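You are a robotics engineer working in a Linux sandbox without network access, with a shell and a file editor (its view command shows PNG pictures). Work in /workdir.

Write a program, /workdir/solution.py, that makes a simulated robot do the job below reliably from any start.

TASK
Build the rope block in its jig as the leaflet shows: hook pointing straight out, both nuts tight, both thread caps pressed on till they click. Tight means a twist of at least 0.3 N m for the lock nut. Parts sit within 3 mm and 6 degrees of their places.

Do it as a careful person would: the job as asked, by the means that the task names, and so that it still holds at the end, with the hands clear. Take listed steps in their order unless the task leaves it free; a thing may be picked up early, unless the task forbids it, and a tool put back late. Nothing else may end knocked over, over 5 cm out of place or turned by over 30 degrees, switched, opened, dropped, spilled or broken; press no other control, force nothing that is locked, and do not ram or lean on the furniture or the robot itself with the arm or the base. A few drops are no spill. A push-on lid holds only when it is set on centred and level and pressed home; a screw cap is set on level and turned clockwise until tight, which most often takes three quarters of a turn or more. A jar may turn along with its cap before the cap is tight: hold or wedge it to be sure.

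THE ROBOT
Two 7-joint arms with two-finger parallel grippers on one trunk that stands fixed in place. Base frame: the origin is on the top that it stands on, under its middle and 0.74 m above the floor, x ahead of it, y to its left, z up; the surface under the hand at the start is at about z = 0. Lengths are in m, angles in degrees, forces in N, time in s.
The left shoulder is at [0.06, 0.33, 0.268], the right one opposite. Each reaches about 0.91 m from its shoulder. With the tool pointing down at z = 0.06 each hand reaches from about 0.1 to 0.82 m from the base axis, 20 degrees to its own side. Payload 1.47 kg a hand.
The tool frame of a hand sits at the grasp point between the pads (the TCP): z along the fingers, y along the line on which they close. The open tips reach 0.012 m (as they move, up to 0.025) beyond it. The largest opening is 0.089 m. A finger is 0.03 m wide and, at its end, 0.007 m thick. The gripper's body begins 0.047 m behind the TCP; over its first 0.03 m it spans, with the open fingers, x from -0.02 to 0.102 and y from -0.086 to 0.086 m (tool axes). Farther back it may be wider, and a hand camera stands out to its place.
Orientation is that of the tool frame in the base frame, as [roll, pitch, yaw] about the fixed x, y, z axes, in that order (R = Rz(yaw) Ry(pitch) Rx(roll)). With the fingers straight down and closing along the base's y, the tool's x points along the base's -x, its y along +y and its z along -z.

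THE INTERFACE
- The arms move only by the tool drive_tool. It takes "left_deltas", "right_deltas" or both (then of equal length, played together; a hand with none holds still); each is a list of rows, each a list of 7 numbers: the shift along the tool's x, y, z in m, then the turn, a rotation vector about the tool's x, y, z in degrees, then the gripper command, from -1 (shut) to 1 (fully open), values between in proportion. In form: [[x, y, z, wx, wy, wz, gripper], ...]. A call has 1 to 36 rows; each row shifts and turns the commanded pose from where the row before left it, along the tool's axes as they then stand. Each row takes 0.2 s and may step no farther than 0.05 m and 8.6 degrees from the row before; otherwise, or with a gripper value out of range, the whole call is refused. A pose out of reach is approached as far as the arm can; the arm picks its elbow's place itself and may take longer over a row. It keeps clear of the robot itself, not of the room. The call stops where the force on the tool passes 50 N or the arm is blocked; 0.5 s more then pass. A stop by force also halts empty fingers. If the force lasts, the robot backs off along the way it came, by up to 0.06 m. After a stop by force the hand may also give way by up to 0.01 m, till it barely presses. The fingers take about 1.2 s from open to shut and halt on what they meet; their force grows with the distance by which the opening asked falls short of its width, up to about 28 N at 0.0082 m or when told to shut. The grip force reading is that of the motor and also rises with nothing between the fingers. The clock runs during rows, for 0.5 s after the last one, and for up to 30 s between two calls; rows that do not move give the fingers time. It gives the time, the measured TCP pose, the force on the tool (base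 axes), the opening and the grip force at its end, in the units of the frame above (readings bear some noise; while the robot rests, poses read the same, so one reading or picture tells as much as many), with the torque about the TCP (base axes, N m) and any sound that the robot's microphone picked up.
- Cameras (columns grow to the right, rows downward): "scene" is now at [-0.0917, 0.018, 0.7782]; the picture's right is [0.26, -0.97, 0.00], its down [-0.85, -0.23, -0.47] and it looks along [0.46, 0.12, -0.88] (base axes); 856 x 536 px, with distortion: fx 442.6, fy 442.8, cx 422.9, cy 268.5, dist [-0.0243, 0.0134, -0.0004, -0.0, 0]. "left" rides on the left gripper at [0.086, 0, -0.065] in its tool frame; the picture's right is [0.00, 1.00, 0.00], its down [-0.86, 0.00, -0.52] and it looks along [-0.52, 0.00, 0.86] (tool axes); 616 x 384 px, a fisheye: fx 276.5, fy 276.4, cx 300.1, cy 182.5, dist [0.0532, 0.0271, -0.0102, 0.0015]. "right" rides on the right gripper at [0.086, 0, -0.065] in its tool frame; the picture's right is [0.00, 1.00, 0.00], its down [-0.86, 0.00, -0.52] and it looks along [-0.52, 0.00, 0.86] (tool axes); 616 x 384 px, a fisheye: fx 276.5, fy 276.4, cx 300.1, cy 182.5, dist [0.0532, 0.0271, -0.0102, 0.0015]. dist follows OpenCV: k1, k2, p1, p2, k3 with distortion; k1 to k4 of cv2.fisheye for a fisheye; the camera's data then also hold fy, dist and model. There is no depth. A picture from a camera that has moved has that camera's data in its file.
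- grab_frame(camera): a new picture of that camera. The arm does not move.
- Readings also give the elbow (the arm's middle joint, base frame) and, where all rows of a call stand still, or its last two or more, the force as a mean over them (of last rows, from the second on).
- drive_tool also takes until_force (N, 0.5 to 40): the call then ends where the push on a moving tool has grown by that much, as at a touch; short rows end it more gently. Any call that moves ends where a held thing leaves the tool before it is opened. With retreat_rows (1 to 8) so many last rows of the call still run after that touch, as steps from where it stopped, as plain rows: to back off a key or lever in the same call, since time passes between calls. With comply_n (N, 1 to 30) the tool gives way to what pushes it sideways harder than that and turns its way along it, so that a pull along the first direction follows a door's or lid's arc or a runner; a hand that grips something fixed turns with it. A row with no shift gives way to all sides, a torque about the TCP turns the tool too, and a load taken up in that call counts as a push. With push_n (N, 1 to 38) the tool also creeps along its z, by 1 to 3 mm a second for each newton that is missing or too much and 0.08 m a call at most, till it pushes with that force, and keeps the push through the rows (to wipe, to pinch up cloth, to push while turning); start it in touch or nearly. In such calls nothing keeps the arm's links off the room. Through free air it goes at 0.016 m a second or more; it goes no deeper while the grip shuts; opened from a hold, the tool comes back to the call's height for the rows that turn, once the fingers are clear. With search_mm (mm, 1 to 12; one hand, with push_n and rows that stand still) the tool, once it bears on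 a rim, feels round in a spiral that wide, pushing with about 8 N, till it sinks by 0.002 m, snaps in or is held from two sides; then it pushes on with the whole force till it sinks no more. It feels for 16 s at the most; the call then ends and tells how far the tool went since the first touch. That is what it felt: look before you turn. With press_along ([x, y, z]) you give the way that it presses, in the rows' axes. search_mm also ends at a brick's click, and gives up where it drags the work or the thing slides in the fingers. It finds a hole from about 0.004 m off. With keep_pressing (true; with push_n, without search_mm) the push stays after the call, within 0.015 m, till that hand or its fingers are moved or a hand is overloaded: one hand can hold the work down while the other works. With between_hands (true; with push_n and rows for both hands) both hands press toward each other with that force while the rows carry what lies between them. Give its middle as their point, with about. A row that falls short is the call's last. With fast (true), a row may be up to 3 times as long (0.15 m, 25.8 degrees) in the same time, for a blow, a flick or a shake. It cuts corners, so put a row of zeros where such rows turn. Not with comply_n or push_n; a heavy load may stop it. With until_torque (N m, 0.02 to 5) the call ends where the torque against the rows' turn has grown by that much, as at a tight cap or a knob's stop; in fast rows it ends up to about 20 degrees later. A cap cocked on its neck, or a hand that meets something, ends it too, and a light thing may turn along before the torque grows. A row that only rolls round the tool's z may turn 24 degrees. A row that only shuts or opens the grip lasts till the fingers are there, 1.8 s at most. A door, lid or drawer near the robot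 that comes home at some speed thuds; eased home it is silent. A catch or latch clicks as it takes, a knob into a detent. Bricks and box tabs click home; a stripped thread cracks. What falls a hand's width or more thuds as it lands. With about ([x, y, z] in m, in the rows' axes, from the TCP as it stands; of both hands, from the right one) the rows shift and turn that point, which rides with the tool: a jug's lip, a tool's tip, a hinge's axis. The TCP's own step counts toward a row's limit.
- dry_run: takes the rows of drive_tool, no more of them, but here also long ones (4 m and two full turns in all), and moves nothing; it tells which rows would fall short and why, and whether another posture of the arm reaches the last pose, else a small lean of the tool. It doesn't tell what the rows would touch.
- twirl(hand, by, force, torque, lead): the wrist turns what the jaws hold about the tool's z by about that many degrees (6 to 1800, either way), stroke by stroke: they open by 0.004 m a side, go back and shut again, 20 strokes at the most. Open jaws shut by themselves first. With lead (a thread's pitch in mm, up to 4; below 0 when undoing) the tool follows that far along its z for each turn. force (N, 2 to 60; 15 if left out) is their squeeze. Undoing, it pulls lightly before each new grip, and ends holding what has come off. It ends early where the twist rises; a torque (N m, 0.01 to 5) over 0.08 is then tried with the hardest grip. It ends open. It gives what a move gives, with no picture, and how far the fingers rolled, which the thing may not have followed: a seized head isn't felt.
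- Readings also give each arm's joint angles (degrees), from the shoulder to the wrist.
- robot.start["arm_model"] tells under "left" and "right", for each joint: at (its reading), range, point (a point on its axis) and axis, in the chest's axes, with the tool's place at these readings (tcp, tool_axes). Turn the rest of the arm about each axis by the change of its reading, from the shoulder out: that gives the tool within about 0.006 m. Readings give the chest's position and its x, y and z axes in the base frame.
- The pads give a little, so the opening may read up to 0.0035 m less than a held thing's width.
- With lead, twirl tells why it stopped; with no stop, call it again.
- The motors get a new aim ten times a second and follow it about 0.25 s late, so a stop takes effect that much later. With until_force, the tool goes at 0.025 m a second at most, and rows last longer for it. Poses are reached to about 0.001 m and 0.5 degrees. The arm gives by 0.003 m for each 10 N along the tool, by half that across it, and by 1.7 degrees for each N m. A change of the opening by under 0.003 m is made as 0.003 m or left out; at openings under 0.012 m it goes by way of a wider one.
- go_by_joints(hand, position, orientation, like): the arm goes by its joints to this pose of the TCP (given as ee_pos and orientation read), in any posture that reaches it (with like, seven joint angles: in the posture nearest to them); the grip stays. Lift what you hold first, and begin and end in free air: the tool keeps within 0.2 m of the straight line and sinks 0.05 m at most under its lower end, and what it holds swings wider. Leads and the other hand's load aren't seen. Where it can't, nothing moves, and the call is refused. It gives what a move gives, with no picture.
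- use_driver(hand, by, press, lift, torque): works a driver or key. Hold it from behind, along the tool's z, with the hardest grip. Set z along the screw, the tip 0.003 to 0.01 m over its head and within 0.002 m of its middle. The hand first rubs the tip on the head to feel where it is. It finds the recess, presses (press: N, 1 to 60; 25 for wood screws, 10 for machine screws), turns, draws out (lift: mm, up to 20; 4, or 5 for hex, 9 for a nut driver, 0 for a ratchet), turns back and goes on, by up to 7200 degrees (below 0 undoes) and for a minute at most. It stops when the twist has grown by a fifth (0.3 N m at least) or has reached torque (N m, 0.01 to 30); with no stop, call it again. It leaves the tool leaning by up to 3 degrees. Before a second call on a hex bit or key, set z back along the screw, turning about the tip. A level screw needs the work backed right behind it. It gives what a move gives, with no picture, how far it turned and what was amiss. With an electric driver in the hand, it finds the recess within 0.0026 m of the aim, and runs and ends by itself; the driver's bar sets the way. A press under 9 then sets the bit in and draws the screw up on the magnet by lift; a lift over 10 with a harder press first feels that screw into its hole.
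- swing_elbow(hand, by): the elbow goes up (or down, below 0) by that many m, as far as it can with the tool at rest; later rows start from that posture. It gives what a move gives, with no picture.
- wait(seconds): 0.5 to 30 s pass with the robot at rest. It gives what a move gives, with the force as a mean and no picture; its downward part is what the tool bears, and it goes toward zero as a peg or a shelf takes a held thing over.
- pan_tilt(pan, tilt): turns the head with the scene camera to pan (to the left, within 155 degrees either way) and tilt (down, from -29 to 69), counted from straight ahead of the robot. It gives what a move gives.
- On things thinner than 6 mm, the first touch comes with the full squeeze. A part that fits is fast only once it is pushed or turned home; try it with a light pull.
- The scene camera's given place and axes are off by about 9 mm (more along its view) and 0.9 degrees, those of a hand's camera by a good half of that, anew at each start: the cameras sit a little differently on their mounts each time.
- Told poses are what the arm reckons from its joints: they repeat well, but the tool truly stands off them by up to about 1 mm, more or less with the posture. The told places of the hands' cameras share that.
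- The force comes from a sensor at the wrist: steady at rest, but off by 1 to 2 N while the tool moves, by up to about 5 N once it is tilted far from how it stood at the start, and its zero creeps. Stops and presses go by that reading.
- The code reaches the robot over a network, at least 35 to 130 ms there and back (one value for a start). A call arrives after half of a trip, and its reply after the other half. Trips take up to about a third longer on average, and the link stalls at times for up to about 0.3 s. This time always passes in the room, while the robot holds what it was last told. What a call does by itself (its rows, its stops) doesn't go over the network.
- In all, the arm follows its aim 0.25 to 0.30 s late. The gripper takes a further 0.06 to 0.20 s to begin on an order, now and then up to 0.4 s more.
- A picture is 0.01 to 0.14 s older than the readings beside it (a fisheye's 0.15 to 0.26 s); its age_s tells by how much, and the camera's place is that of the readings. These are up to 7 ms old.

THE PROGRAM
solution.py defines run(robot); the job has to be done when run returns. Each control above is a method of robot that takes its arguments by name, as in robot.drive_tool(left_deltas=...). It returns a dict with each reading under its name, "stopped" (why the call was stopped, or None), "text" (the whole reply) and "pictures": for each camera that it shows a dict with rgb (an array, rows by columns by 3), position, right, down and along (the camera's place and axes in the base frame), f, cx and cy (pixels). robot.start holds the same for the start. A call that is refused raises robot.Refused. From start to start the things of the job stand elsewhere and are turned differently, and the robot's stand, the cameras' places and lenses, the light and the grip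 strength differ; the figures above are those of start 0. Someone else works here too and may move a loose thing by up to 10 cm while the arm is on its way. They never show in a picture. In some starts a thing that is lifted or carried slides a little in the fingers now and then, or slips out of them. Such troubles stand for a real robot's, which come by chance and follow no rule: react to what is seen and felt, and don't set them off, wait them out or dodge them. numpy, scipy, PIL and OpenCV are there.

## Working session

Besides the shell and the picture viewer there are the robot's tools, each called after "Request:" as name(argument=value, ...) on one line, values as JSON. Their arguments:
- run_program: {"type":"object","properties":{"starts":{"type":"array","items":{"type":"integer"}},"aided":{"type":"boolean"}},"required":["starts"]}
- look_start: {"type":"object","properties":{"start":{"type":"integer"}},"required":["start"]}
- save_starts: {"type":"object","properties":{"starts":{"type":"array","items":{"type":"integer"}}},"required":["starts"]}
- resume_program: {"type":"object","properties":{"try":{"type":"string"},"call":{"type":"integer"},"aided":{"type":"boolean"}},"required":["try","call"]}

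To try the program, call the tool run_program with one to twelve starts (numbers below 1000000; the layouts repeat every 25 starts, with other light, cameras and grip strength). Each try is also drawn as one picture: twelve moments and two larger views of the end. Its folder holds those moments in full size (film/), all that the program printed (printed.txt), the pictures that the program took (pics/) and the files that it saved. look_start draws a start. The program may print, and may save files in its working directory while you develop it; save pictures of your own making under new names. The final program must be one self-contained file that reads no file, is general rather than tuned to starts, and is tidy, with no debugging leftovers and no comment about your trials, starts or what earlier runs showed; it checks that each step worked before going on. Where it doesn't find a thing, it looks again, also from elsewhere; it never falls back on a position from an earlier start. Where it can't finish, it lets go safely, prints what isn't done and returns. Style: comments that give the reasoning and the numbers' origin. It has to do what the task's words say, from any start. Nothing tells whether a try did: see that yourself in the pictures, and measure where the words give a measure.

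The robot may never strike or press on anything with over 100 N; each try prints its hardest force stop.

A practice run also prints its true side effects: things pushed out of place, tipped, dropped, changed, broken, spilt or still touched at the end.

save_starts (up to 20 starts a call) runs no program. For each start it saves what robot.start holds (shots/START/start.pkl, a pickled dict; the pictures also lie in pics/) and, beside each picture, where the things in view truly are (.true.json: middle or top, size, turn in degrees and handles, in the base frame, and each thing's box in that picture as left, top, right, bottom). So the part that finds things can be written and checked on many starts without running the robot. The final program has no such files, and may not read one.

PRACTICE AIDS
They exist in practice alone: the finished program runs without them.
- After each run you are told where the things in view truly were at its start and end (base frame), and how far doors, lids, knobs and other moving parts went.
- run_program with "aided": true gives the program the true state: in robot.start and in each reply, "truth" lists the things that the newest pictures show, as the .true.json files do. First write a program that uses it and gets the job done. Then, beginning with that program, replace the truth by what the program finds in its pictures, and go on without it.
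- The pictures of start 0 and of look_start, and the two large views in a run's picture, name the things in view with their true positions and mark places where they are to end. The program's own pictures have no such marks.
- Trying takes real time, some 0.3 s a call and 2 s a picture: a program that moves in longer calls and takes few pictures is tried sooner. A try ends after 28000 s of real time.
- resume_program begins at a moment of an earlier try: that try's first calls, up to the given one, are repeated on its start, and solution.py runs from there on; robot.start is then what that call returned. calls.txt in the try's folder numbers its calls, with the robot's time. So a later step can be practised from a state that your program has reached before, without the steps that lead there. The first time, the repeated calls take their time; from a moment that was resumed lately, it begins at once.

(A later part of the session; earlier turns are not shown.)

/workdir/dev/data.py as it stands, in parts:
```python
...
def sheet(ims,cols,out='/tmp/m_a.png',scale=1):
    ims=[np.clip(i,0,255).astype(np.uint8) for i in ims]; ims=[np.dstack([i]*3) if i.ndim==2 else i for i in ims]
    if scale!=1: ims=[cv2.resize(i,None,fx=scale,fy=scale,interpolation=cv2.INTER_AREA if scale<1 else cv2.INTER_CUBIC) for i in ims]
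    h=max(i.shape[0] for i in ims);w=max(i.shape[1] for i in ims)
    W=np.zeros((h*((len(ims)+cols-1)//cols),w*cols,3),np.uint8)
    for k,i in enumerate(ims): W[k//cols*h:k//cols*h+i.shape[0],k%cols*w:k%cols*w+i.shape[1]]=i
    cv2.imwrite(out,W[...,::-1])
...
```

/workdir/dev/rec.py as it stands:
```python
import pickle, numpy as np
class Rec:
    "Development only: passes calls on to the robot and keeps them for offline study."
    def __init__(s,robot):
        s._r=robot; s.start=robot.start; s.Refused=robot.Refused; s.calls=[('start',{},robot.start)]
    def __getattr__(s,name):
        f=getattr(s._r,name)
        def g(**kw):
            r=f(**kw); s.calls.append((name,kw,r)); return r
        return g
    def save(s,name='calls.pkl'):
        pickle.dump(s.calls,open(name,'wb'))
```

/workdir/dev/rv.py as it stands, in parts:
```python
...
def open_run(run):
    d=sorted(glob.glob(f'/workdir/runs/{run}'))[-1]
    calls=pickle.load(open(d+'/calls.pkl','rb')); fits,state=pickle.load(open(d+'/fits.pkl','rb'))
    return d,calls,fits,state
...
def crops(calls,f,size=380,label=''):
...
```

```bash
cd /workdir && cat src/h_job.py
```

```text
# --------------------------------------------------------------------------
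# The job
# --------------------------------------------------------------------------

@dataclass
class Step:
    kind: Kind
    x: float            # the pin: 0 for the main pin, PIN_GAP for the hook's
    seat: float         # height of the part's underside at the end
    rest: float = None  # where it comes to rest when merely slid on, if that is higher

    def name(self):
        return f"{self.kind.name} on the {'hook' if self.x else 'main'} pin at {self.seat * 1000:.0f} mm"

    def pose(self, yaw=0.0):
        return flat_pose((self.x, 0), self.rest or self.seat, yaw)


# The leaflet's order; the heights add up from the parts' thicknesses.
STEPS = [Step(SPACER, PIN_GAP, 0.012), Step(SHEAVE, 0, 0.012), Step(DIVIDER, 0, 0.028),
         Step(BUSH, PIN_GAP, 0.032), Step(SHEAVE, 0, 0.032), Step(HOOK, PIN_GAP, 0.032),
         Step(DIVIDER, 0, 0.048), Step(SPACER, PIN_GAP, 0.052), Step(SHEAVE, 0, 0.052),
         Step(TOP_PLATE, 0, 0.068), Step(NUT, 0, 0.075, 0.084), Step(NUT, PIN_GAP, 0.075, 0.084),
         Step(CAP, 0, 0.088, 0.089), Step(CAP, PIN_GAP, 0.088, 0.089)]

TIGHT = 0.3                                # N m, as the task asks
TABLE = (-0.06, -0.68), (0.96, 0.68)       # corners of the area that the arms can reach


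class Job:
    def __init__(self, robot):
        self.robot = robot
        self.hands = [Hand(robot, name) for name in ("left", "right")]
        self.flipped = [FlippedHand(hand, flip) for hand in self.hands for flip in (1, -1)]
        self.bench = Bench(self.hands)
        self.mover = Mover(self.bench)
        self.steps = list(STEPS)        # those still to do
        self.chart = None               # the table as first seen
        self.held = None                # the part in the fingers, its pose in the tool's frame

    # ---- Looking round ----

    def get_ready(self):
        """Parks both arms straight ahead, first the one that stands farther out."""
        for hand in sorted(self.hands, key=lambda h: -h.side * h.aim[0][1]):
            radius, azimuth, _, roll, _ = hand.polar(hand.aim)
            if hand.side * azimuth < 0:         # stretching first brings the elbow in from the side
                radius = max(radius, 0.48)
            hand.move(hand.line(hand.from_polar(radius, azimuth, HIGH, roll, 0)))
            hand.unfold(hand.from_polar(0.48, 0, HIGH, roll, 0))
            hand.unfold(hand.from_polar(0.3, 0, HIGH, 0, 0))

    def look_round(self, places):
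        """Pictures from high poses, which are safe wherever the leaflet and the wall stand."""
        views = []
        for hand in self.hands:
            for radius, azimuth, roll in places:
                hand.unfold(hand.from_polar(radius, hand.side * azimuth, HIGH, hand.side * roll, 0))
                views.append(hand.look())
            hand.unfold(hand.from_polar(0.3, 0, HIGH, 0, 0))
        return views

    def find_jig(self, views):
        bench = self.bench
        found = [find for view in views for find in close_up(view, bench.screens()).find(PINNED_PLATE)]
        if not found:
            raise Trouble("the jig is not to be seen")
        bench.jig = bench.plate = max(found, key=lambda find: find[0])[1]
        chart = Map(*TABLE, 0.005, level=0.0)
        for view in views:
            chart.add(view, bench.screens())
        leaflet = chart.find_leaflet(bench.jig)
        if leaflet is None:
            raise Trouble("the leaflet is not to be seen, so no low move is safe")
        bench.set_leaflet(leaflet)
        return leaflet

    def calibrate(self, hand):
        """Pictures of the jig with the wrist turned all round, from near and far."""
        bench, views = self.bench, []
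        azimuth = bearing(bench.jig[0] - hand.shoulder)
        for roll, z, ahead, aside in ((-130, 0.19, 0, 0), (-90, 0.14, 0, 0.05), (-40, 0.14, 0.04, 0),
                                      (0, 0.14, -0.04, -0.03), (40, 0.19, 0.03, 0.05),
                                      (90, 0.14, 0, -0.05), (130, 0.14, 0.03, 0.02)):
            yaw = azimuth + 180 + roll
            xy = bench.jig[0][:2] + ahead * heading(yaw) + aside * heading(yaw + 90)
            try:
                self.mover.travel(hand, (np.array([*xy, z]), tool_axes(yaw)), FULL_OPENING)
                views.append(hand.look())
            except Trouble:
                continue
        if len(views) < 4:
            raise Trouble(f"the {hand.name} hand cannot look at the jig from enough sides")
        bench.jig, share = calibrate(views, bench.jig)
        bench.plate = bench.jig
        if share < 0.6:
            raise Trouble(f"the {hand.name} camera's pictures do not fit the pinned plate")
        return views

    def survey(self):
        bench = self.bench
        views = self.look_round(((0.3, 0, 50), (0.5, 0, -30), (0.5, 0, 125), (0.5, -28, -140),
                                 (0.5, -28, 40), (0.5, 0, 30)))
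        try:
            leaflet = self.find_jig(views)
        except Trouble:
            views += self.look_round([(0.45, -25, roll) for roll in (0, 90, 150, -70, -150)] + [(0.55, 0, -130)])
            leaflet = self.find_jig(views)
        near = [view for hand in self.hands for view in self.calibrate(hand)]
        leaflet, share = fit_level(views, [view.unhidden() for view in views], leaflet_edges, leaflet,
                                   (0.02, 3.0), (12, 6, 3, 1.5))
        if share > 0.25:
            bench.set_leaflet(leaflet)
        handle = Map(*TABLE, 0.003, level=0.093)
        for view in views:
            handle.add(view, bench.screens())
        blue = handle.points[handle.ring_share("blue", 0, 0.004) > 0.6][:, :2]
        if len(blue) > 20:
            bench.set_spanner(blue[np.linalg.norm(blue - np.median(blue, axis=0), axis=1) < 0.06])
        self.chart = Map(*TABLE, 0.00125)
        for view in views + near:
            self.chart.add(view, bench.screens())
        bench.notice(self.chart, (DIVIDER, TOP_PLATE))
        bench.set_rack()
        bench.notice(self.chart, self.kinds())
        self.search(self.kinds())

    def kinds(self):
        return list(dict.fromkeys(step.kind for step in self.steps))

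    def missing(self, kinds):
        return [kind for kind in kinds if len(self.bench.lying(kind)) < sum(step.kind is kind for step in self.steps)]

    def search(self, kinds, likely=()):
        """Looks from one place after another until as many parts are known as are needed."""
        spots = [np.array([x, y]) for x in (0.15, 0.38, 0.6, 0.8) for y in (0.0, 0.22, -0.22, 0.47, -0.47)]
        if likely:
            spots = [*likely, *sorted(spots, key=lambda spot: math.dist(spot, likely[0]))]
        for spot in spots:
            if not self.missing(kinds):
                return
            view = self.look_at(spot)
            if view:
                self.bench.notice(close_up(view, self.bench.screens()), self.kinds())

    def look_at(self, spot):
        """A picture of that place from the first pose that gives one, or None."""
        for hand in sorted(self.hands, key=lambda h: math.dist(h.shoulder[:2], spot)):
            for z, roll, back in itertools.product((0.24, HIGH), (0, 70, -70, 140, -140), (0.0, 0.12)):
                yaw = bearing(spot - hand.shoulder[:2]) + 180 + roll
                pose = np.array([*(spot - back * heading(yaw)), z]), tool_axes(yaw)
                if not self.mover.has_failed(hand, pose) and self.mover.approach(hand, pose, FULL_OPENING):
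                    try:
                        self.mover.travel(hand, pose, FULL_OPENING)
                        return hand.look()
                    except Trouble:
                        break
        return None

    # ---- Choosing a grip ----

    def seat_yaws(self, step, grasp):
        """The part's turns on its pin. The fingers have to close across the line of the pins.

        Tightening the nuts turns the pinned plate clockwise to the end of its play and leaves
        the hook behind on its rest, so the hook is laid for that.
        """
        if step.kind is HOOK:
            return [wrap(bearing(self.bench.jig[1][:, 0]) - bearing(self.bench.plate[1][:, 0])) - 3.0]
        return [0.0] if step.kind.tail else [a - yaw_and_lean(grasp[1])[0] for a in (0, 180)]

    def seat_pose(self, hand, step, grasp):
        """The tool's pose with the part on its seat, or None if this grip cannot put it there."""
        bench, solids = self.bench, self.bench.obstacles(hand, jig=False)
        poses = [compose(compose(bench.plate, step.pose(yaw)), grasp) for yaw in self.seat_yaws(step, grasp)]
        for pose in sorted(poses, key=lambda pose: abs(hand.polar(pose)[3])):
            above = raised(pose, 0.135 - step.pose()[0][2])
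            if (abs(yaw_and_lean(pose[1])[1]) < 16 and not hand.flip and not self.mover.has_failed(hand, above)
                    and self.mover.clear(hand, [raised(pose, 0.01), above], step.kind.opening(), solids)):
                return pose
        return None

    def choices(self, part, step, direct_only=False):
        """The grips on a part as (cost, hand, grasp), the best first."""
        bench, kind, found = self.bench, part.kind, []
        flipped = [hand for hand in self.flipped if math.dist(hand.shoulder[:2], part.pose[0][:2]) < 0.22]
        for hand in self.hands + ([] if direct_only or kind.foot else flipped):
            solids = bench.obstacles(hand, without=part)
            for lean, grasp in grasps(kind):
                pose = compose(part.pose, grasp)
                if (direct_only and abs(lean) > 16) or self.mover.has_failed(hand, hover(pose)):
                    continue
                gap = bench.clearance(hand, pose, kind.opening(), solids)
                if gap <= 0:
                    continue
                seat = self.seat_pose(hand, step, grasp)
                if seat is None and direct_only:
                    continue
                radius, _, _, roll, _ = hand.polar(pose)
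                # Setting the part down on the way is the last resort. Otherwise: room round the
                # fingers, an upright tool, little wrist roll (above all with the elbow folded), no
                # arm that has failed there, and a middling reach.
                cost = (60 * (seat is None) + np.interp(gap, (0, 0.004, 0.012), (90, 15, 0))
                        + 1.2 * abs(lean) + (0.06 if radius > 0.2 else 0.3) * abs(roll)
                        + 25 * self.mover.failures_near(hand, hover(pose))
                        + 100 * max(0, 0.26 - radius, radius - 0.55) + 150 * max(0, -hand.side * pose[0][1])
                        + (0 if seat is None else 0.06 * abs(hand.polar(seat)[3])))
                found.append((cost, hand, grasp))
        return sorted(found, key=lambda choice: choice[0])

    def usable(self, hand, part, grasp):
        """Whether there is a way to a grip, the last of it along the fingers."""
        pose, opening = compose(part.pose, grasp), part.kind.opening()
        return (self.mover.clear(hand, [backed(pose, z) for z in (0.0, 0.015, 0.035, 0.055)], opening,
                                 self.bench.obstacles(hand, without=part))
                and self.mover.approach(hand, hover(pose), opening) is not None)

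    def choose(self, step):
        """The best (hand, part, grasp) for a step, or None."""
        choices = [(cost - 100 * part.score, hand, part, grasp) for part in self.bench.lying(step.kind)
                   for cost, hand, grasp in self.choices(part, step)]
        return next((choice[1:] for choice in sorted(choices, key=lambda choice: choice[0])
                     if self.usable(*choice[1:])), None)

    def better_place(self, part, step):
        """A shift over free ground that brings a part to where it can be gripped, or None."""
        bench, kind, before = self.bench, part.kind, part.pose
        solids = [solid for solid in bench.obstacles(self.hands[0], without=part) if solid not in bench.rack]
        if before[0][2] > 0:        # a plate stays on its rails
            ways = [side * bench.jig[1][:, 1] for side in (1, -1)]
        else:
            solids, ways = solids + bench.rack, [np.r_[heading(angle), 0] for angle in range(0, 360, 30)]
        points = apply(before, kind.points())
        least = min(0.006, min(solid.distance(points).min() for solid in solids)) - 0.001
        best, best_cost = None, math.inf
        for shift in (length * way for length in (0.04, 0.07) for way in ways):
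            swept = np.vstack([points + u * shift for u in (0.25, 0.5, 0.75, 1)])
            if (min(solid.distance(swept).min() for solid in solids) > least
                    and bench.ground(before[0] + 1.3 * shift) == before[0][2]):
                part.pose = before[0] + shift, before[1]
                cost = min((choice[0] for choice in self.choices(part, step)), default=math.inf)
                part.pose = before
                if cost < best_cost:
                    best, best_cost = shift, cost
        return best

    def drag(self, part, shift):
        """Slides a part that no grip can reach, such as a plate close to a shoulder, under the shut fingertips."""
        bench = self.bench
        top = apply(part.pose, (0.016 if part.kind.foot else 0, 0, part.kind.height))
        hands = sorted(self.hands, key=lambda hand: math.dist(hand.shoulder, top))
        for lean, hand, roll in itertools.product((0, 12, 24, -20), hands, (0, 30, -30, 60, -60, 90, -90)):
            axes = tool_axes(bearing(top - hand.shoulder) + 180 + roll, lean)
            pose = top - axes @ [0.015 * np.sign(lean), 0, tip_reach(0)], axes
            way = [(pose[0] + u * shift, axes) for u in (0, 0.5, 1)]
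            if (not self.mover.has_failed(hand, hover(pose))
                    and self.mover.clear(hand, way, 0.0, bench.obstacles(hand, without=part))
                    and self.mover.approach(hand, hover(pose), 0.0)):
                break
        else:
            return False
        self.mover.travel(hand, hover(pose), 0.0)
        part = self.still_there(hand, part)
        if part:
            self.mover.reach_down(hand, pose, 0.012)
            hand.lower(raised(pose, -0.004), 3)
            # Two millimetres deeper make about 6 N, and the pads grip better than the ground.
            hand.follow(hand.line((hand.aim[0] + shift - 0.002 * UP, axes), raised(hand.aim, -0.002), 0.006), rest=1)
            part.pose = part.pose[0] + shift, part.pose[1]
            hand.move(hand.line(backed(hand.aim, 0.075), step=0.02))
        return True

    # ---- Fetching ----

    def measure(self, part, view):
        """Fits a loose part's edges in a close picture; returns whether they are there."""
        pose, share = locate([view], [view.unhidden(self.bench.screens())], part.kind.edges, part.pose,
                             0.009, part.kind.turns())
        if share > 0.45:
            part.pose = pose
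        return share > 0.45

    def still_there(self, hand, part):
< truncated lines 286-340 >
... fingers have centred it
            self.held = Part(kind, in_hand)
        else:
            hand.grip(kind.opening())
        hand.move(hand.line(backed(hand.aim, 0.05), step=0.02))
        if not self.held:
            raise Trouble(f"the fingers missed the {kind.name}, ending {width * 1000:.0f} mm apart")
        return hand

    def holds(self, hand):
        return hand.reading("grip_width") > self.held.kind.width() - 0.006

    def still_held(self, hand):
        if not self.holds(hand):
            raise Trouble(f"the {self.held.kind.name} slipped out of the fingers")

    def release(self, hand):
        kind, self.held = self.held.kind, None
        hand.grip(kind.opening())

    def spare_place(self, hand, step):
        """A tool pose that sets the held part on free table, from where it can go straight to its pin."""
        bench, kind, grasp = self.bench, self.held.kind, invert(self.held.pose)
        solids = bench.obstacles(hand)
        spots = np.array([(x, y, 0.004) for x in np.arange(0.14, 0.7, 0.03) for y in np.arange(-0.45, 0.46, 0.03)])
        room = np.min([solid.distance(spots) for solid in solids], axis=0)
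        table = sample(self.chart.ring_share("table", 0, 0.08), self.chart.cells(spots))
        reach = np.linalg.norm(spots[:, :2] - hand.shoulder[:2], axis=1)
        cost = np.abs(reach - 0.42) + 0.5 * np.linalg.norm(spots - hand.aim[0], axis=1) - 4 * np.minimum(room, 0.07)
        for index in np.argsort(cost):
            if room[index] < kind.radius + 0.02 or table[index] < 0.6:
                continue
            azimuth = bearing(spots[index] - hand.shoulder)
            for roll in (0, 40, -40, 80, -80, 120, -120):
                part = Part(kind, flat_pose(spots[index], 0, azimuth + 180 + roll - yaw_and_lean(grasp[1])[0]))
                pose, points = compose(part.pose, grasp), apply(part.pose, kind.points())
                if (min(solid.distance(points).min() for solid in solids) > 0.015
                        and not self.mover.has_failed(hand, raised(pose, 0.045))
                        and self.mover.clear(hand, [pose, raised(pose, 0.045), raised(pose, 0.075)], kind.opening(), solids)
                        and self.choices(part, step, direct_only=True)):
                    return part, pose
        raise Trouble(f"there is no free place for the {kind.name}")

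    def set_down(self, hand, step):
        part, pose = self.spare_place(hand, step)
        self.mover.carry(hand, self.held, raised(pose, 0.045))
        self.still_held(hand)
        hand.lower(pose, 3)
        self.release(hand)
        self.bench.loose.append(part)
        hand.lift(pose[0][2] + 0.075)

    # ---- Putting a part on its pin ----

    def measure_pins(self, views):
        """Fits the pinned plate's pose to the bare pins; returns whether they were seen."""
        bench = self.bench
        load = [apply(self.held.pose, self.held.kind.points())] if self.held else []
        masks = [view.unhidden([apply(view.tool, points) for points in load]) for view in views]
        bare = bench.bare_from(0), bench.bare_from(PIN_GAP)
        if min(bare) > PIN_TOP:
            return False
        turns = range(-4, 5, 2) if max(bare) < PIN_TOP else (0,)        # one pin alone tells no turn
        pose, share = locate(views, masks, lambda eye: pin_edges(eye, *bare), bench.plate, 0.003, turns)
        if share > 0.4:
            bench.plate = pose
        return share > 0.4

    def measure_held(self, view):
        """Fits the held part's edges; returns whether it still sits as it was gripped."""
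        view = copy.copy(view)
        view.tool = self.bench.origin
        kind, before, mask = self.held.kind, self.held.pose, view.unhidden()
        pose, share = locate([view], [mask], kind.edges, before, 0.005, kind.turns())
        if kind.foot:       # a plate is held off its middle, and may droop
            def place(x, level=pose):
                return compose(level, (x[:3], turn("zy", x[3:]))), None

            x, share = fit_edges([view], [mask], lambda x, eye: kind.edges(eye), place,
                                 (0.001, 0.001, 0.001, 2.0, 2.0), (3, 2, 1.5, 1, 1))
            pose = place(x)[0]
        self.held.pose = pose
        return (share > (0.7 if kind.foot else 0.4)
                and math.dist(pose[0], before[0]) < (0.004 if kind is HOOK else 0.002))

    def line_up(self, hand, step):
        """Looks at the pins from both sides of the load, then returns the tool's pose at the seat."""
        seat = self.seat_pose(hand, step, invert(self.held.pose))
        if seat is None:
            return None
        views, yaw = [], yaw_and_lean(seat[1])[0]
        above = raised(seat, 0.135 - step.pose()[0][2])
        sides = [np.r_[0.03 * heading(yaw) + side * heading(yaw + 90), 0] for side in (0.06, -0.06)]
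        for shift in sorted(sides, key=lambda shift: math.dist(above[0] + shift, hand.aim[0])):
            self.mover.carry(hand, self.held, (above[0] + shift, above[1]))
            self.still_held(hand)
            views.append(hand.look())
        self.still_held(hand)
        if not self.measure_held(views[-1]):
            return None
        if not self.measure_pins(views):
            raise Trouble("the pins are not where they were")
        return self.seat_pose(hand, step, invert(self.held.pose))

    def feel_for_hole(self, hand, step):
        """Rubs the held part round on the ledge where it has caught; returns whether it sank in.

        The spiral's turns lie 0.45 mm apart, about the play of a bore, and it ends 2.5 mm out.
        A plate is rocked as well, for its second hole. A push of 2 N does not tilt the part.
        """
        hole = flat_pose(apply(self.bench.plate, (step.x, 0, 0)), 0)
        tool, level = compose(invert(hole), hand.aim), hand.pose()[0][2]
        poses = []
        for angle in 214 * np.sqrt(np.arange(1, 91)):           # 0.5 mm apart
            radius = 0.00045 * angle / 360
            rock = 700 * radius * heading(1.6 * angle)[1] if step.kind.foot else 0.0
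            poses.append(compose(hole, compose(flat_pose(radius * heading(angle), 0, rock), tool)))
        for first in range(0, len(poses), 5):
            hand.rub(poses[first:first + 5], 2)
            self.still_held(hand)
            if hand.pose()[0][2] < level - 0.0015:
                return True
        return False

    def slide_on(self, hand, step, seat):
        """Lowers the held part over its pin; returns whether it went all the way.

        It may catch on the pin's tip, on its shoulder or on the bush. A stop comes 0.25 s late,
        so the way down is slow: more than a few newtons would tilt the part in the fingers.
        """
        hand.move(hand.line(raised(seat, hand.aim[0][2] - seat[0][2])))
        hand.move(hand.line(raised(seat, PIN_TOP + 0.004 - step.pose()[0][2]), step=0.01), rest=2)
        # On the lowest seats the hand would meet the pins' tips; the part slides the rest alone.
        body = apply(seat, hand_points(round(step.kind.opening(), 3))[1])
        short = next(z for z in np.arange(0.0005, 0.06, 0.001)
                     if all(pin.distance(body + z * UP).min() > 0.002 for pin in self.bench.pins()))
        goal = raised(seat, short)
        ledge = step.seat + BUSH.height if step.kind is HOOK else PIN_SHOULDER         # the lowest one

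        def past():
            return ledge - step.pose()[0][2] - (hand.pose()[0][2] - seat[0][2])

        for _ in range(12):
            self.still_held(hand)
            # A catch reads up to 4 mm past its ledge; whatever comes later is only friction.
            free = past() > 0.005
            if hand.lower(goal, 5 if free else 1.5 if step.kind.tail else 2.5, 0.0012) < 0.002 or free:
                return True         # one that still jams will settle when it is let go
            if past() <= 0.005:
                if not self.feel_for_hole(hand, step):
                    break
                goal = np.r_[hand.pose()[0][:2], goal[0][2]], hand.aim[1]
                hand.follow([raised(goal, hand.aim[0][2] - goal[0][2])])        # takes the side load off
        self.still_held(hand)
        hand.lift(seat[0][2] + 0.135 - step.pose()[0][2])
        return False

    def seated(self, hand, step):
        """Looks whether the colours of the part's top show round its pin, at the right height."""
        bench, kind = self.bench, step.kind
        yaw = yaw_and_lean(hand.aim[1])[0]
        middle = apply(bench.plate, (step.x, 0, 0))[:2]
        hand.lift(0.15)
        hand.opening = FULL_OPENING
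        bench.built.append(Part(kind, step.pose()))
        for aside in (0.0, 0.03):
            place = middle + 0.03 * heading(yaw) + aside * heading(yaw + 90)
            with contextlib.suppress(Trouble):          # from a little short of there it shows as well
                hand.move(hand.arc((np.r_[place, 0.15], tool_axes(yaw))))
            view = hand.look()
            self.measure_pins([view])
            top = raised(compose(bench.plate, step.pose()), kind.height)
            pins = [post(bench.plate, 0.006, top[0][2], PIN_TOP, x).points() for x in (0, PIN_GAP)]
            mask, colours = view.unhidden([] if kind is CAP else pins, margin=1), colours_of(view.tone)
            pixels = view.project(apply(top, ring(*kind.top[1:])))
            # The share is 0.7 or more with the part there, and 0.35 at most without it.
            if np.average(sample(colours[kind.top[0]], pixels), weights=sample(mask, pixels) + 1e-6) > 0.5:
                return True
        bench.built.pop()
        return False

    def twist(self, hand):
        """Turns the shut fingers on the nut; returns the greatest twist that they kept up.

        A brisk stroke tightens most. The slow one after it passes all of a flat and a corner
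        and reads the wrist's sensor at rest, until the twist is a tenth above what is asked.
        """
        radius, azimuth, z, roll, _ = hand.polar(hand.aim)
        hand.opening = NUT.opening()
        hand.move(hand.arc(hand.from_polar(radius, azimuth, z, np.clip(roll, 40, 150), 0)), rest=1)
        (place, axes), zero, twist = hand.aim, hand.reading("moment")[2], 0.0
        hand.grip(0.0)
        hand.follow([(place, axes @ turn("z", angle)) for angle in range(23, 116, 23)])
        for angle in range(118, 185, 3):
            hand.follow([(place, axes @ turn("z", angle))])
            twist = max(twist, hand.reading("moment")[2] - zero)
            if twist >= 1.1 * TIGHT:
                break
        hand.grip(NUT.opening())
        return twist

    def tighten(self, hand, step):
        """Runs the nut down its thread, six turns of 1.5 mm, and tightens it."""
        xy = apply(self.bench.plate, (step.x, 0, 0))[:2]
        hand.opening = NUT.opening()
        hand.move(hand.line((np.r_[xy, hand.aim[0][2]], hand.aim[1])))
        for lap in range(8):
            # The tips go down with the nut, 3 mm a lap, but must stay above the top plate.
            tips = max(step.rest + 0.002 - 0.003 * lap, step.seat + 0.0035)
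            hand.lower((np.r_[xy, tips + tip_reach(NUT.width())], tool_axes(yaw_and_lean(hand.aim[1])[0])), 6)
            if lap >= 3 and self.twist(hand) >= TIGHT:
                hand.lift(0.15)
                self.bench.built[-1].pose[0][2] = step.seat
                return
            hand.twirl(720, 1.5)
        raise Trouble("the nut does not get tight")

    def press(self, hand, step):
        """Presses the cap home with the shut fingertips; it takes up to about 35 N."""
        xy = apply(self.bench.plate, (step.x, 0, 0))[:2]
        home = np.array([*xy, step.seat + CAP.height + tip_reach(0)]), tool_axes(yaw_and_lean(hand.aim[1])[0])
        hand.grip(0.0)
        hand.move(hand.line(raised(home, 0.008)))
        for force in (24, 32, 39):
            # The arm gives by 3 mm for each 10 N.
            hand.follow(hand.line(raised(home, -0.016), step=0.001), until_force=force)
            clicked = bool(hand.reply.get("heard"))
            hand.move(hand.line(raised(home, 0.004)))
            if clicked:
                return
        raise Trouble("the cap did not click")

    def place(self, step):
        """Fetches a part and slides it on. One that sits badly in the fingers is set down instead."""
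        hand = self.pick(step)
        for _ in range(2):
            seat = self.line_up(hand, step)
            if seat is None:
                break
            if self.slide_on(hand, step, seat):
                self.release(hand)
                return
        self.set_down(hand, step)

    def empty_hand(self, step):
        """After a trouble: sets down what the hand still holds, and lifts it clear."""
        hand = self.mover.active
        for _ in range(4):
            with contextlib.suppress(Trouble):
                if self.held and not self.holds(hand):
                    self.release(hand)      # the empty fingers may have shut on a pin
                hand.lift(min(hand.aim[0][2] + 0.045, 0.16))
                if self.held:
                    self.set_down(hand, step)
                return
        if self.held:
            raise Stuck(f"there is no way to set the {step.kind.name} down")

    def put_on(self, step):
        """Tries until the part is seen on its pin; returns the hand that put it there."""
        for _ in range(25):
            try:
                self.place(step)
            except Trouble as trouble:
                print(f"{step.name()}: {trouble}")
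                self.empty_hand(step)
            hand = self.mover.active
            below = hand.aim[0][:2]
            if math.dist(below, apply(self.bench.plate, (step.x, 0, 0))[:2]) < 0.045 and self.seated(hand, step):
                return hand
            self.search([step.kind], [below])       # for one that has dropped
        raise Stuck(f"the {step.kind.name} does not get onto its pin")

    def build(self):
        self.get_ready()
        self.survey()
        while self.steps:
            step = self.steps[0]
            hand = self.put_on(step)
            if step.kind is NUT:
                self.tighten(hand, step)
            if step.kind is CAP:
                self.press(hand, step)
            self.steps.pop(0)

    def leave(self):
        """Lets go of anything still held, right on what lies below, and takes the hand clear."""
        hand = self.mover.active
        if self.held:
            hand.lower(raised(hand.aim, 0.025 - hand.aim[0][2]), 3)
            self.release(hand)
        if hand:
            hand.lift(0.15)
            self.mover.park()


def run(robot):
    job = Job(robot)
    try:
        job.build()
        print("The rope block is built.")
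    except (Trouble, Stuck, robot.Refused) as trouble:
        print(f"Stopped: {trouble}. Not done: {job.steps[0].name()} and the {len(job.steps) - 1} steps after it.")
    with contextlib.suppress(Trouble, robot.Refused):
        job.leave()
```

```bash
cd /workdir && sed -n 280,345p src/h_job.py
```

```text
                             0.009, part.kind.turns())
        if share > 0.45:
            part.pose = pose
        return share > 0.45

    def still_there(self, hand, part):
        """Looks at a part and its neighbours from close by; returns it if it lies about where it was seen."""
        bench, view, place = self.bench, hand.look(), part.pose[0]

        def confirmed(parts):
            return [other for other in parts if math.dist(other.pose[0], place) < 0.09 and self.measure(other, view)]

        known, sure = list(bench.loose), confirmed(bench.loose)
        bench.notice(close_up(view, bench.screens()), self.kinds(), sure)
        sure += confirmed(other for other in bench.loose if other not in known)
        if part in bench.loose and part not in sure:
            bench.loose.remove(part)
        return next((other for other in sure if other.kind is part.kind and math.dist(other.pose[0], place) < 0.012), None)

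    def find_grip(self, step):
        """Brings a hand over a part and looks at it until the grip and the picture agree."""
        bench, last_seen = self.bench, None
        for _ in range(8):
            choice = self.choose(step)
            if choice is None:
                shifts = ((part, self.better_place(part, step)) for part in bench.lying(step.kind))
                if not any(shift is not None and self.drag(part, shift) for part, shift in shifts):
                    self.look_again(step.kind, last_seen)
                continue
            hand, part, grasp = choice
            last_seen = part.pose[0][:2]
            yaw, lean = yaw_and_lean(compose(part.pose, grasp)[1])
            self.mover.travel(hand, hover(compose(part.pose, grasp)), step.kind.opening())
            part = self.still_there(hand, part)
            if part is None:
                continue
            for _, other, grasp in self.choices(part, step):
                to_yaw, to_lean = yaw_and_lean(compose(part.pose, grasp)[1])
                if (other is hand and abs(to_lean - lean) < 1 and abs(wrap(to_yaw - yaw)) < 35
                        and self.usable(hand, part, grasp)):
                    return hand, part, grasp
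        raise Trouble(f"no hand can get at a {step.kind.name}")

    def look_again(self, kind, last_seen):
        """Forgets the parts of a kind, and seeks them anew, first where they were."""
        known = self.bench.lying(kind)
        self.bench.loose = [part for part in self.bench.loose if part not in known]
        self.search([kind], [part.pose[0][:2] for part in known] + ([] if last_seen is None else [last_seen]))
        if not self.bench.lying(kind):
            raise Stuck(f"no {kind.name} is to be seen")

    def pick(self, step):
        hand, part, grasp = self.find_grip(step)
        kind, pose = part.kind, compose(part.pose, grasp)
        self.mover.reach_down(hand, pose, 0.024)
        width = hand.grip(0.0) if hand.lower(pose, 6) < 0.003 else hand.opening
        # The pads give by up to 3.5 mm, and a nut is 2.6 mm wider over its corners.
        if -0.005 < width - kind.width() < 0.003:
            self.bench.loose.remove(part)
            in_hand = compose(invert(hand.pose()), part.pose)
            in_hand[0][1] = invert(grasp)[0][1]         # the fingers have centred it
            self.held = Part(kind, in_hand)
        else:
            hand.grip(kind.opening())
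        hand.move(hand.line(backed(hand.aim, 0.05), step=0.02))
        if not self.held:
```

```bash
cd /workdir && cat dev/wrap.py dev/rv.py dev/ed.py dev/mk.py dev/devsol.py; ls dev; ls runs | tail -15
```

```text
"""Development harness: records calls and logs what the program does."""
import sys,time,pickle,traceback; sys.path.insert(0,'/workdir/dev')
import prog, numpy as np
from prog import *
from rec import Rec
LOG=[]; FITS=[]; STATE=[]
def main(robot,job_hook=None):
    R=Rec(robot)
    def now():
        return next((r['time'] for n,k,r in R.calls[::-1] if 'time' in r),0)
    def log(*a): LOG.append(f'[{len(R.calls)-1} {now():.0f}s] '+' '.join(str(x) for x in a))
    def say(*a): log('!!',*a); str(a[0]).startswith(('Stop','Trace','The ')) and print(str(a[0])[-200:])
    prog.print=say; prog.log=log
    def after(cls,name,fmt):
        f=getattr(cls,name)
        def g(*a,**k):
            r=f(*a,**k); s=fmt(r,*a,**k)
            if s is not None: log(name,s)
            return r
        setattr(cls,name,g)
    def pol(h,p): return np.round(h.polar(p)*[100,1,100,1,1]).astype(int).tolist()
    fl=prog.fit_level; lc=prog.locate; first=[None]
    def locate(views,masks,edges,pose,*a):
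        first[0]=pose; return lc(views,masks,edges,pose,*a)
    prog.locate=locate
    def fit_level(views,masks,edges,pose,*a,**k):
        p,q=fl(views,masks,edges,pose,*a,**k); pose=first[0] or pose; first[0]=None; d=compose(invert(pose),p); who=sys._getframe(1)
        while who.f_code.co_name.startswith(('<','locate')) or who.f_code.co_name.startswith('fit'): who=who.f_back
        log('   fit',who.f_code.co_name,(d[0][:2]*1e3).round(2),round(bearing(d[1][:,0]),1),'q',round(q,2))
        FITS.append(dict(who=who.f_code.co_name,line=len(LOG)-1,calls=[v.call for v in views],pose=p,start=pose,q=q,px=[v.project(apply(p,edges(apply(invert(p),v.camera()[0]))[0])) for v in views],masks=[m>0 for m in masks]))
        return p,q
    prog.fit_level=fit_level
    lk=Hand.look
    def look(h):
        v=lk(h); v.call=len(R.calls)-1; return v
    Hand.look=look
    after(prog,'calibrate',lambda r,v,j:f'{len(v)} {r[0][0].round(4)} {bearing(r[0][1][:,0]):.2f} q {r[1]:.2f}')
    after(Job,'survey',lambda r,j:[(p.kind.name[:5],*p.pose[0][:2].round(3).tolist(),round(float(p.score),2)) for p in j.bench.loose])
    after(Job,'choose',lambda r,j,s:r and f'{s.kind.name} {r[1].pose[0][:2].round(3)} {r[0].name}{r[0].flip or ""} {pol(r[0],compose(r[1].pose,r[2]))}')
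    after(Job,'drag',lambda r,j,p,s:f'{p.kind.name} {s.round(3)} {r}')
    after(Job,'look_at',lambda r,j,s:f'{np.round(s,2)} {r is not None}')
    after(Job,'spare_place',lambda r,*a:r[0].pose[0].round(3))
    after(Job,'feel_for_hole',lambda r,j,h,s:f'{r}')
    after(Hand,'lower',lambda r,h,g,f,*a:f'{r*1e3:.1f} F{h.reading("ft_force")} M{h.reading("moment")}')
    after(Hand,'grip',lambda r,h,o:f'{r*1e3:.1f}' if o==0 else None)
    after(Job,'seated',lambda r,j,h,s,*a:f'{s.name()} {r}')
    after(Job,'twist',lambda r,*a:f'{r:.2f}')
    do=Job.put_on
    def do2(j,step):
        log('=====',step.name())
        STATE.append(dict(call=len(R.calls)-1,steps=len(j.steps),mounts=[h.mount for h in j.hands],hues=[h.table_hue for h in j.hands],aims=[h.aim for h in j.hands],openings=[h.opening for h in j.hands],active=j.mover.active and j.mover.active.name,
            bench={k:getattr(j.bench,k) for k in('leaflet','walls','rack','spanner','jig','plate')},loose=[(p.kind.name,p.pose,p.score) for p in j.bench.loose]))
        return do(j,step)
    Job.put_on=do2
    t0=time.process_time()
    try: (job_hook or prog.run)(R)
    except Exception: say(traceback.format_exc()[-900:])
    finally:
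        for i,(n,k,r) in enumerate(R.calls):
            if n=='twirl' or 'heard' in r: LOG.append(f'#{i} {n} {r.get("fingers rolled")} {r.get("heard")} {(r.get("stopped") or "")[:75]}')
        LOG.append(f'cpu {time.process_time()-t0:.0f}')
        R.save(); open('log.txt','w').write('\n'.join(LOG)+'\n'); pickle.dump((FITS,STATE),open('fits.pkl','wb'))
"""Rebuilds hands and views of a run made with the harness."""
from data import *
import sys
def open_run(run):
    d=sorted(glob.glob(f'/workdir/runs/{run}'))[-1]
    calls=pickle.load(open(d+'/calls.pkl','rb')); fits,state=pickle.load(open(d+'/fits.pkl','rb'))
    return d,calls,fits,state
def views(calls,state=None,upto=10**9):
    rb=Fake(calls[0][2]); H={n:Hand(rb,n) for n in('left','right')}; V={}
    if state:
        for h,m in zip(H.values(),state[0]['mounts']): h.mount=m
    for i,(n,k,r) in enumerate(calls[:upto]):
        if 'left_ee_pos' in r:
            for h in H.values(): h.reply=r
        if n=='grab_frame':
            p=r['pictures'][k['camera']]; v=V[i]=View(H[k['camera']],p); v.call=i; v.truth=r.get('truth',[]); v.pic=p
    return H,V
def crops(calls,f,size=380,label=''):
    out=[]
    for c,px,m in zip(f['calls'],f['px'],f['masks']):
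        rgb=list(calls[c][2]['pictures'].values())[0]['rgb']
        if not len(px): continue
        mid=(px.min(0)+px.max(0))/2; s=min(6,size/(np.ptp(px,axis=0).max()+40))
        M=np.array([[s,0,size/2-s*mid[0]],[0,s,size/2-s*mid[1]]]); im=cv2.warpAffine(rgb,M,(size,size),flags=cv2.INTER_CUBIC)
        for p,ok in zip(px,sample(m.astype(np.float32),px)>.5): cv2.circle(im,tuple(np.round(M@[*p,1]).astype(int)),1,(0,255,255) if ok else (255,0,255),-1)
        cv2.putText(im,f"{label}{c} {f['who'][-8:]} {f['q']:.2f}",(3,14),0,.5,(255,255,0)); out.append(im)
    return out
def job_at(calls,state,k=0):
    st=state[k]; j=Job(Fake(calls[0][2]))
    for h,m,a,o in zip(j.hands,st['mounts'],st['aims'],st['openings']): h.mount,h.aim,h.opening=m,a,o
    for key,v in st['bench'].items(): setattr(j.bench,key,v)
    KS={s.kind.name:s.kind for s in STEPS}
    j.bench.loose=[Part(KS[n],p,s) for n,p,s in st['loose']]; done=len(STEPS)-st['steps']
    j.steps=STEPS[done:]; j.bench.built=[Part(s.kind,flat_pose((s.x,0),s.seat)) for s in STEPS[:done]]
    j.mover.active=next((h for h in j.hands if h.name==st['active']),None)
    return j
def why(j,h,pose,op,solids,load=None):
    b=j.bench
    if not h.reaches(pose): return 'reach'
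    m=min((b.clearance(h,pose,op,[s],load),i) for i,s in enumerate(solids)); s=solids[m[1]]
    return f'gap {m[0]*1e3:.1f} arm {b.clearance(h,pose,op,[])*1e3:.1f} at {s.pose[0].round(3)} ext {s.extent.round(3)}'
import glob
def rep(old,new,count=1):
    hits=[f for f in sorted(glob.glob('/workdir/src/[a-z]_*.py')) if old in open(f).read()]
    assert len(hits)==1 or (count==0 and hits),(len(hits),old)
    for f in hits:
        s=open(f).read(); assert count==0 or s.count(old)==count,(s.count(old),old)
        open(f,'w').write(s.replace(old,new))
def between(a,b,new):
    "replaces from the start of a up to (not including) b"
    hits=[f for f in sorted(glob.glob('/workdir/src/[a-z]_*.py')) if a in open(f).read()]
    assert len(hits)==1,(len(hits),a)
    s=open(hits[0]).read(); assert s.count(a)==1,a; i=s.index(a); k=s.index(b,i) if b else len(s)
    open(hits[0],'w').write(s[:i]+new+s[k:])
import glob,sys
src=''.join(open(f).read() for f in sorted(glob.glob('/workdir/src/[a-z]_*.py')))
open('/workdir/dev/prog.py','w').write(src)
if len(sys.argv)>1 and sys.argv[1]=='final': open('/workdir/solution.py','w').write(src)
import sys; sys.path.insert(0,'/workdir/dev')
import wrap
def run(robot): wrap.main(robot)
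__pycache__
cal0.py
cam0.py
cl.py
data.py
devsol.py
e1.py
e2.py
e3.py
e30.py
e31.py
e32.py
ed.py
lay.py
lib0.py
lib1.py
mk.py
mont.py
prog.py
rec.py
res.py
rs.py
rv.py
stack1.py
t1.py
t10.py
t11.py
t12.py
t13.py
t14.py
t15.py
t16.py
t17.py
t18.py
t19.py
t2.py
t20.py
t21.py
t22.py
t23.py
t24.py
t25.py
t26.py
t27.py
t28.py
t29.py
t3.py
t30.py
t31.py
t32.py
t33.py
t34.py
t35.py
t36.py
t37.py
t38.py
t39.py
t4.py
t40.py
t41.py
t5.py
t6.py
t7.py
t8.py
t9.py
view.py
wrap.py
030_start417
030_start418
031_start416
032_start417
033_start417
034_start500
034_start501
034_start502
034_start505
034_start506
034_start507
034_start508
034_start516
034_start517
034_start518
```

```bash
cd /workdir && cat dev/t39.py dev/t41.py dev/res.py dev/data.py; timeout 500 python3 dev/t39.py | tail -50
```

```text
from rv import *
import os,re
n_runs=0; n_picks=0
for d in sorted(glob.glob('/workdir/runs/0[123]*_start*')):
    if not os.path.exists(d+'/log.txt') or not os.path.exists(d+'/calls.pkl'): continue
    L=open(d+'/log.txt').read().splitlines(); picks=[l for l in L if re.search(r'\] grip [1-9]',l)]
    n_runs+=len(picks)>3; n_picks+=len(picks)
    S=[l for l in L if '!!' in l and('left the tool' in l or 'slipped' in l)]
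    if not S: continue
    calls=pickle.load(open(d+'/calls.pkl','rb'))
    for l in S:
        c=int(l[1:].split()[0]); g=[int(p[1:].split()[0]) for p in picks if int(p[1:].split()[0])<c][-1]
        while 'left_ee_pos' not in calls[c][2]: c-=1
        h=[x for x in('left','right') if x+'_deltas' in calls[g][1]][0]
        p0,p1=np.array(calls[g][2][h+'_ee_pos']),np.array(calls[c][2][h+'_ee_pos'])
        print(d[-12:],l.split('!! ')[1].split(' on ')[0],'dt %.1f'%(calls[c][2]['time']-calls[g][2]['time']),'calls',c-g,'dxy %.3f z %.3f'%(math.dist(p0[:2],p1[:2]),p1[2]),'slipped' in l and 'late' or '',calls[c][2].get('heard') or '')
print(n_runs,n_picks)
"all close looks at loose parts with truth -> cases.pkl"
from rv import *
import collections
NM={'rope sheave':SHEAVE,'divider plate':DIVIDER,'black spacer':SPACER,'top cheek plate':TOP_PLATE,'brass hook bush':BUSH,'lifting hook':HOOK,'lock nut':NUT,'thread cap':CAP}
R=collections.defaultdict(list)
for d in sorted(glob.glob('/workdir/runs/03[04]_start*')):
    d,calls,fits,state=open_run(d.split('/')[-1])
    for f in fits:
        if f['who']!='measure': continue
        T=[t for t in calls[f['calls'][0]][2]['truth'] if t['name'] in NM]
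        def hole(t): k=NM[t['name']]; return np.array(t['centre'][:2])-({DIVIDER:.016,TOP_PLATE:.016,HOOK:.034}.get(k,0))*heading(t['yaw'])
        if not T: continue
        t=min(T,key=lambda t:math.dist(hole(t),f['start'][0][:2])); e0=math.dist(hole(t),f['start'][0][:2]); e=math.dist(hole(t),f['pose'][0][:2])
        if e0<.02 and len(f['px'][0])==len(NM[t['name']].edges(np.array([.1,0,.2]))[0]): R[t['name']].append((f['q'],e*1e3,e0*1e3,t['tilt'],d[-3:],f['calls'][0]))
for n,v in R.items():
    g=sorted(x[0] for x in v if x[1]<3 and x[3]<5); b=sorted((x for x in v if not(x[1]<3 and x[3]<5)),reverse=True)
    print(n,len(g),'good q',np.round(g[:8],2),'start err max',np.round(sorted(x[2] for x in v if x[3]<5)[-5:]),'\n    bad',[(round(x[0],2),round(x[1]),round(x[2]),x[3]) for x in b[:7]])
"""Goes on with a recorded try from the beginning of step k, with the present program."""
import wrap
from rv import *
def resume(robot,run,k,then=None):
    d,calls,fits,state=open_run(run); H,V=views(calls,state,state[0]['call']+1)
    def hook(R):
        j=job_at(calls,state,k); j.robot=R; built=j.bench.built; j.bench.built=[]
        j.chart=Map(*TABLE,.00125)
        for v in list(V.values())[:26]: j.chart.add(v,j.bench.screens())
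        j.bench.built=built
        for h,hue in zip(j.hands,state[k]['hues']): h.robot=R; h.reply=R.start; h.table_hue=hue
        if then: return then(j)
        j.get_ready=j.survey=lambda:None; J=prog.Job; prog.Job=lambda r:j; prog.run(R)
    wrap.main(robot,hook)
if __name__=='__main__':
    d,calls,fits,state=open_run(sys.argv[1]); print([(k,STEPS[k].kind.name[:5],s['call']) for k,s in enumerate(state)])
import pickle,glob,numpy as np
import prog
from prog import *
class Fake:
    def __init__(s,start): s.start=start
def load(run):
    "hands, [(call number, View)], truth at first sight"
    d=glob.glob(f'/workdir/runs/{run}*')[0] if '/' not in run else run
    calls=pickle.load(open(d+'/calls.pkl','rb')); rb=Fake(calls[0][2])
    H={n:Hand(rb,n) for n in('left','right')}; V=[]; T=[]
    for i,(n,k,r) in enumerate(calls):
        if 'left_ee_pos' in r:
            for h in H.values(): h.reply=r
        for c,p in r.get('pictures',{}).items():
            if c in H:
                v=View(H[c],p); v.call=i; v.truth=r.get('truth',[]); v.pic=p; V.append(v)
        for t in r.get('truth',[]):
            if not any(o['name']==t['name'] and np.hypot(*np.subtract(o['centre'][:2],t['centre'][:2]))<.012 for o in T): T.append(t)
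    return H,V,T
def ortho(v,im,x0,x1,y0,y1,z,res):
    g=np.mgrid[x1:x0:-res,y1:y0:-res]; uv=v.project(np.dstack([g[0],g[1],np.full_like(g[0],z)])).astype(np.float32)
    return cv2.remap(im,uv[...,0],uv[...,1],cv2.INTER_LINEAR)
def sheet(ims,cols,out='/tmp/m_a.png',scale=1):
    ims=[np.clip(i,0,255).astype(np.uint8) for i in ims]; ims=[np.dstack([i]*3) if i.ndim==2 else i for i in ims]
    if scale!=1: ims=[cv2.resize(i,None,fx=scale,fy=scale,interpolation=cv2.INTER_AREA if scale<1 else cv2.INTER_CUBIC) for i in ims]
    h=max(i.shape[0] for i in ims);w=max(i.shape[1] for i in ims)
    W=np.zeros((h*((len(ims)+cols-1)//cols),w*cols,3),np.uint8)
    for k,i in enumerate(ims): W[k//cols*h:k//cols*h+i.shape[0],k%cols*w:k%cols*w+i.shape[1]]=i
    cv2.imwrite(out,W[...,::-1])
def calibrated(run):
    from t3 import calib
    from t2 import calviews
    H,V,T=load(run)
    for n in H:
        vs,c,yaw=calviews(V,n,T); H[n].told=H[n].mount
        H[n].mount=calib(vs,c,yaw,False)[3][1]
    return H,V,T
s/022_start5 divider plate dt 2.9 calls 3 dxy 0.104 z 0.114  
s/022_start5 Stopped: the divider plate slipped out of the fingers. Not done: divider plate dt 5.4 calls 5 dxy 0.263 z 0.067 late 
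023_start200 sheave dt 3.7 calls 3 dxy 0.097 z 0.094  
023_start200 divider plate dt 3.5 calls 3 dxy 0.107 z 0.114  
023_start203 sheave dt 3.4 calls 3 dxy 0.082 z 0.131  
023_start203 spacer dt 1.4 calls 1 dxy 0.001 z 0.075  
023_start203 sheave dt 3.4 calls 3 dxy 0.070 z 0.132  
023_start207 hook dt 1.4 calls 1 dxy 0.000 z 0.071  
023_start213 sheave dt 3.6 calls 3 dxy 0.079 z 0.158  
025_start309 sheave dt 1.5 calls 1 dxy 0.001 z 0.069  
025_start309 top plate dt 1.4 calls 1 dxy 0.001 z 0.082  
025_start317 brass bush dt 3.8 calls 3 dxy 0.121 z 0.165  thud
028_start414 top plate dt 1.4 calls 1 dxy 0.000 z 0.082  
028_start423 brass bush dt 4.0 calls 3 dxy 0.256 z 0.151  thud
028_start423 sheave dt 3.8 calls 3 dxy 0.070 z 0.099  
028_start423 sheave dt 4.3 calls 3 dxy 0.222 z 0.072  
028_start423 lock nut dt 3.8 calls 3 dxy 0.096 z 0.151  thud
030_start403 sheave dt 1.4 calls 1 dxy 0.000 z 0.069  
030_start414 spacer dt 3.5 calls 3 dxy 0.043 z 0.131  
030_start416 divider plate dt 35.0 calls 25 dxy 0.279 z 0.085 late 
034_start501 top plate dt 4.2 calls 3 dxy 0.256 z 0.159  
034_start506 hook dt 3.9 calls 3 dxy 0.204 z 0.119  thud
034_start507 spacer dt 3.0 calls 3 dxy 0.088 z 0.154  
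034_start507 spacer dt 3.5 calls 3 dxy 0.181 z 0.167  thud
034_start516 divider plate dt 7.2 calls 7 dxy 0.308 z 0.160  
44 665
```

```bash
cd /workdir/dev && cat > t42.py <<'E'
from rv import *
d,calls,fits,state=open_run('034_start507')
ims=[]
for f in fits:
    if f['who']=='measure' and f['calls'][0]>370 and f['q']<0.7:
        ims+=crops(calls,f,260)
print(len(ims)); sheet(ims[:15],5)
for t in calls[402][2]['truth']: 
    if 'spacer' in t['name']: print(t)
E
python3 t42.py
```

```text
45
{'name': 'black spacer', 'centre': [0.251, -0.076, 0.02], 'size': [0.022, 0.022, 0.016], 'yaw': -170.0, 'tilt': 0, 'foot_top_z': [0.012, 0.028]}
{'name': 'black spacer', 'centre': [0.139, 0.065, 0.01], 'size': [0.022, 0.022, 0.016], 'yaw': -12.0, 'tilt': 90, 'foot_top_z': [-0.004, 0.025]}
```

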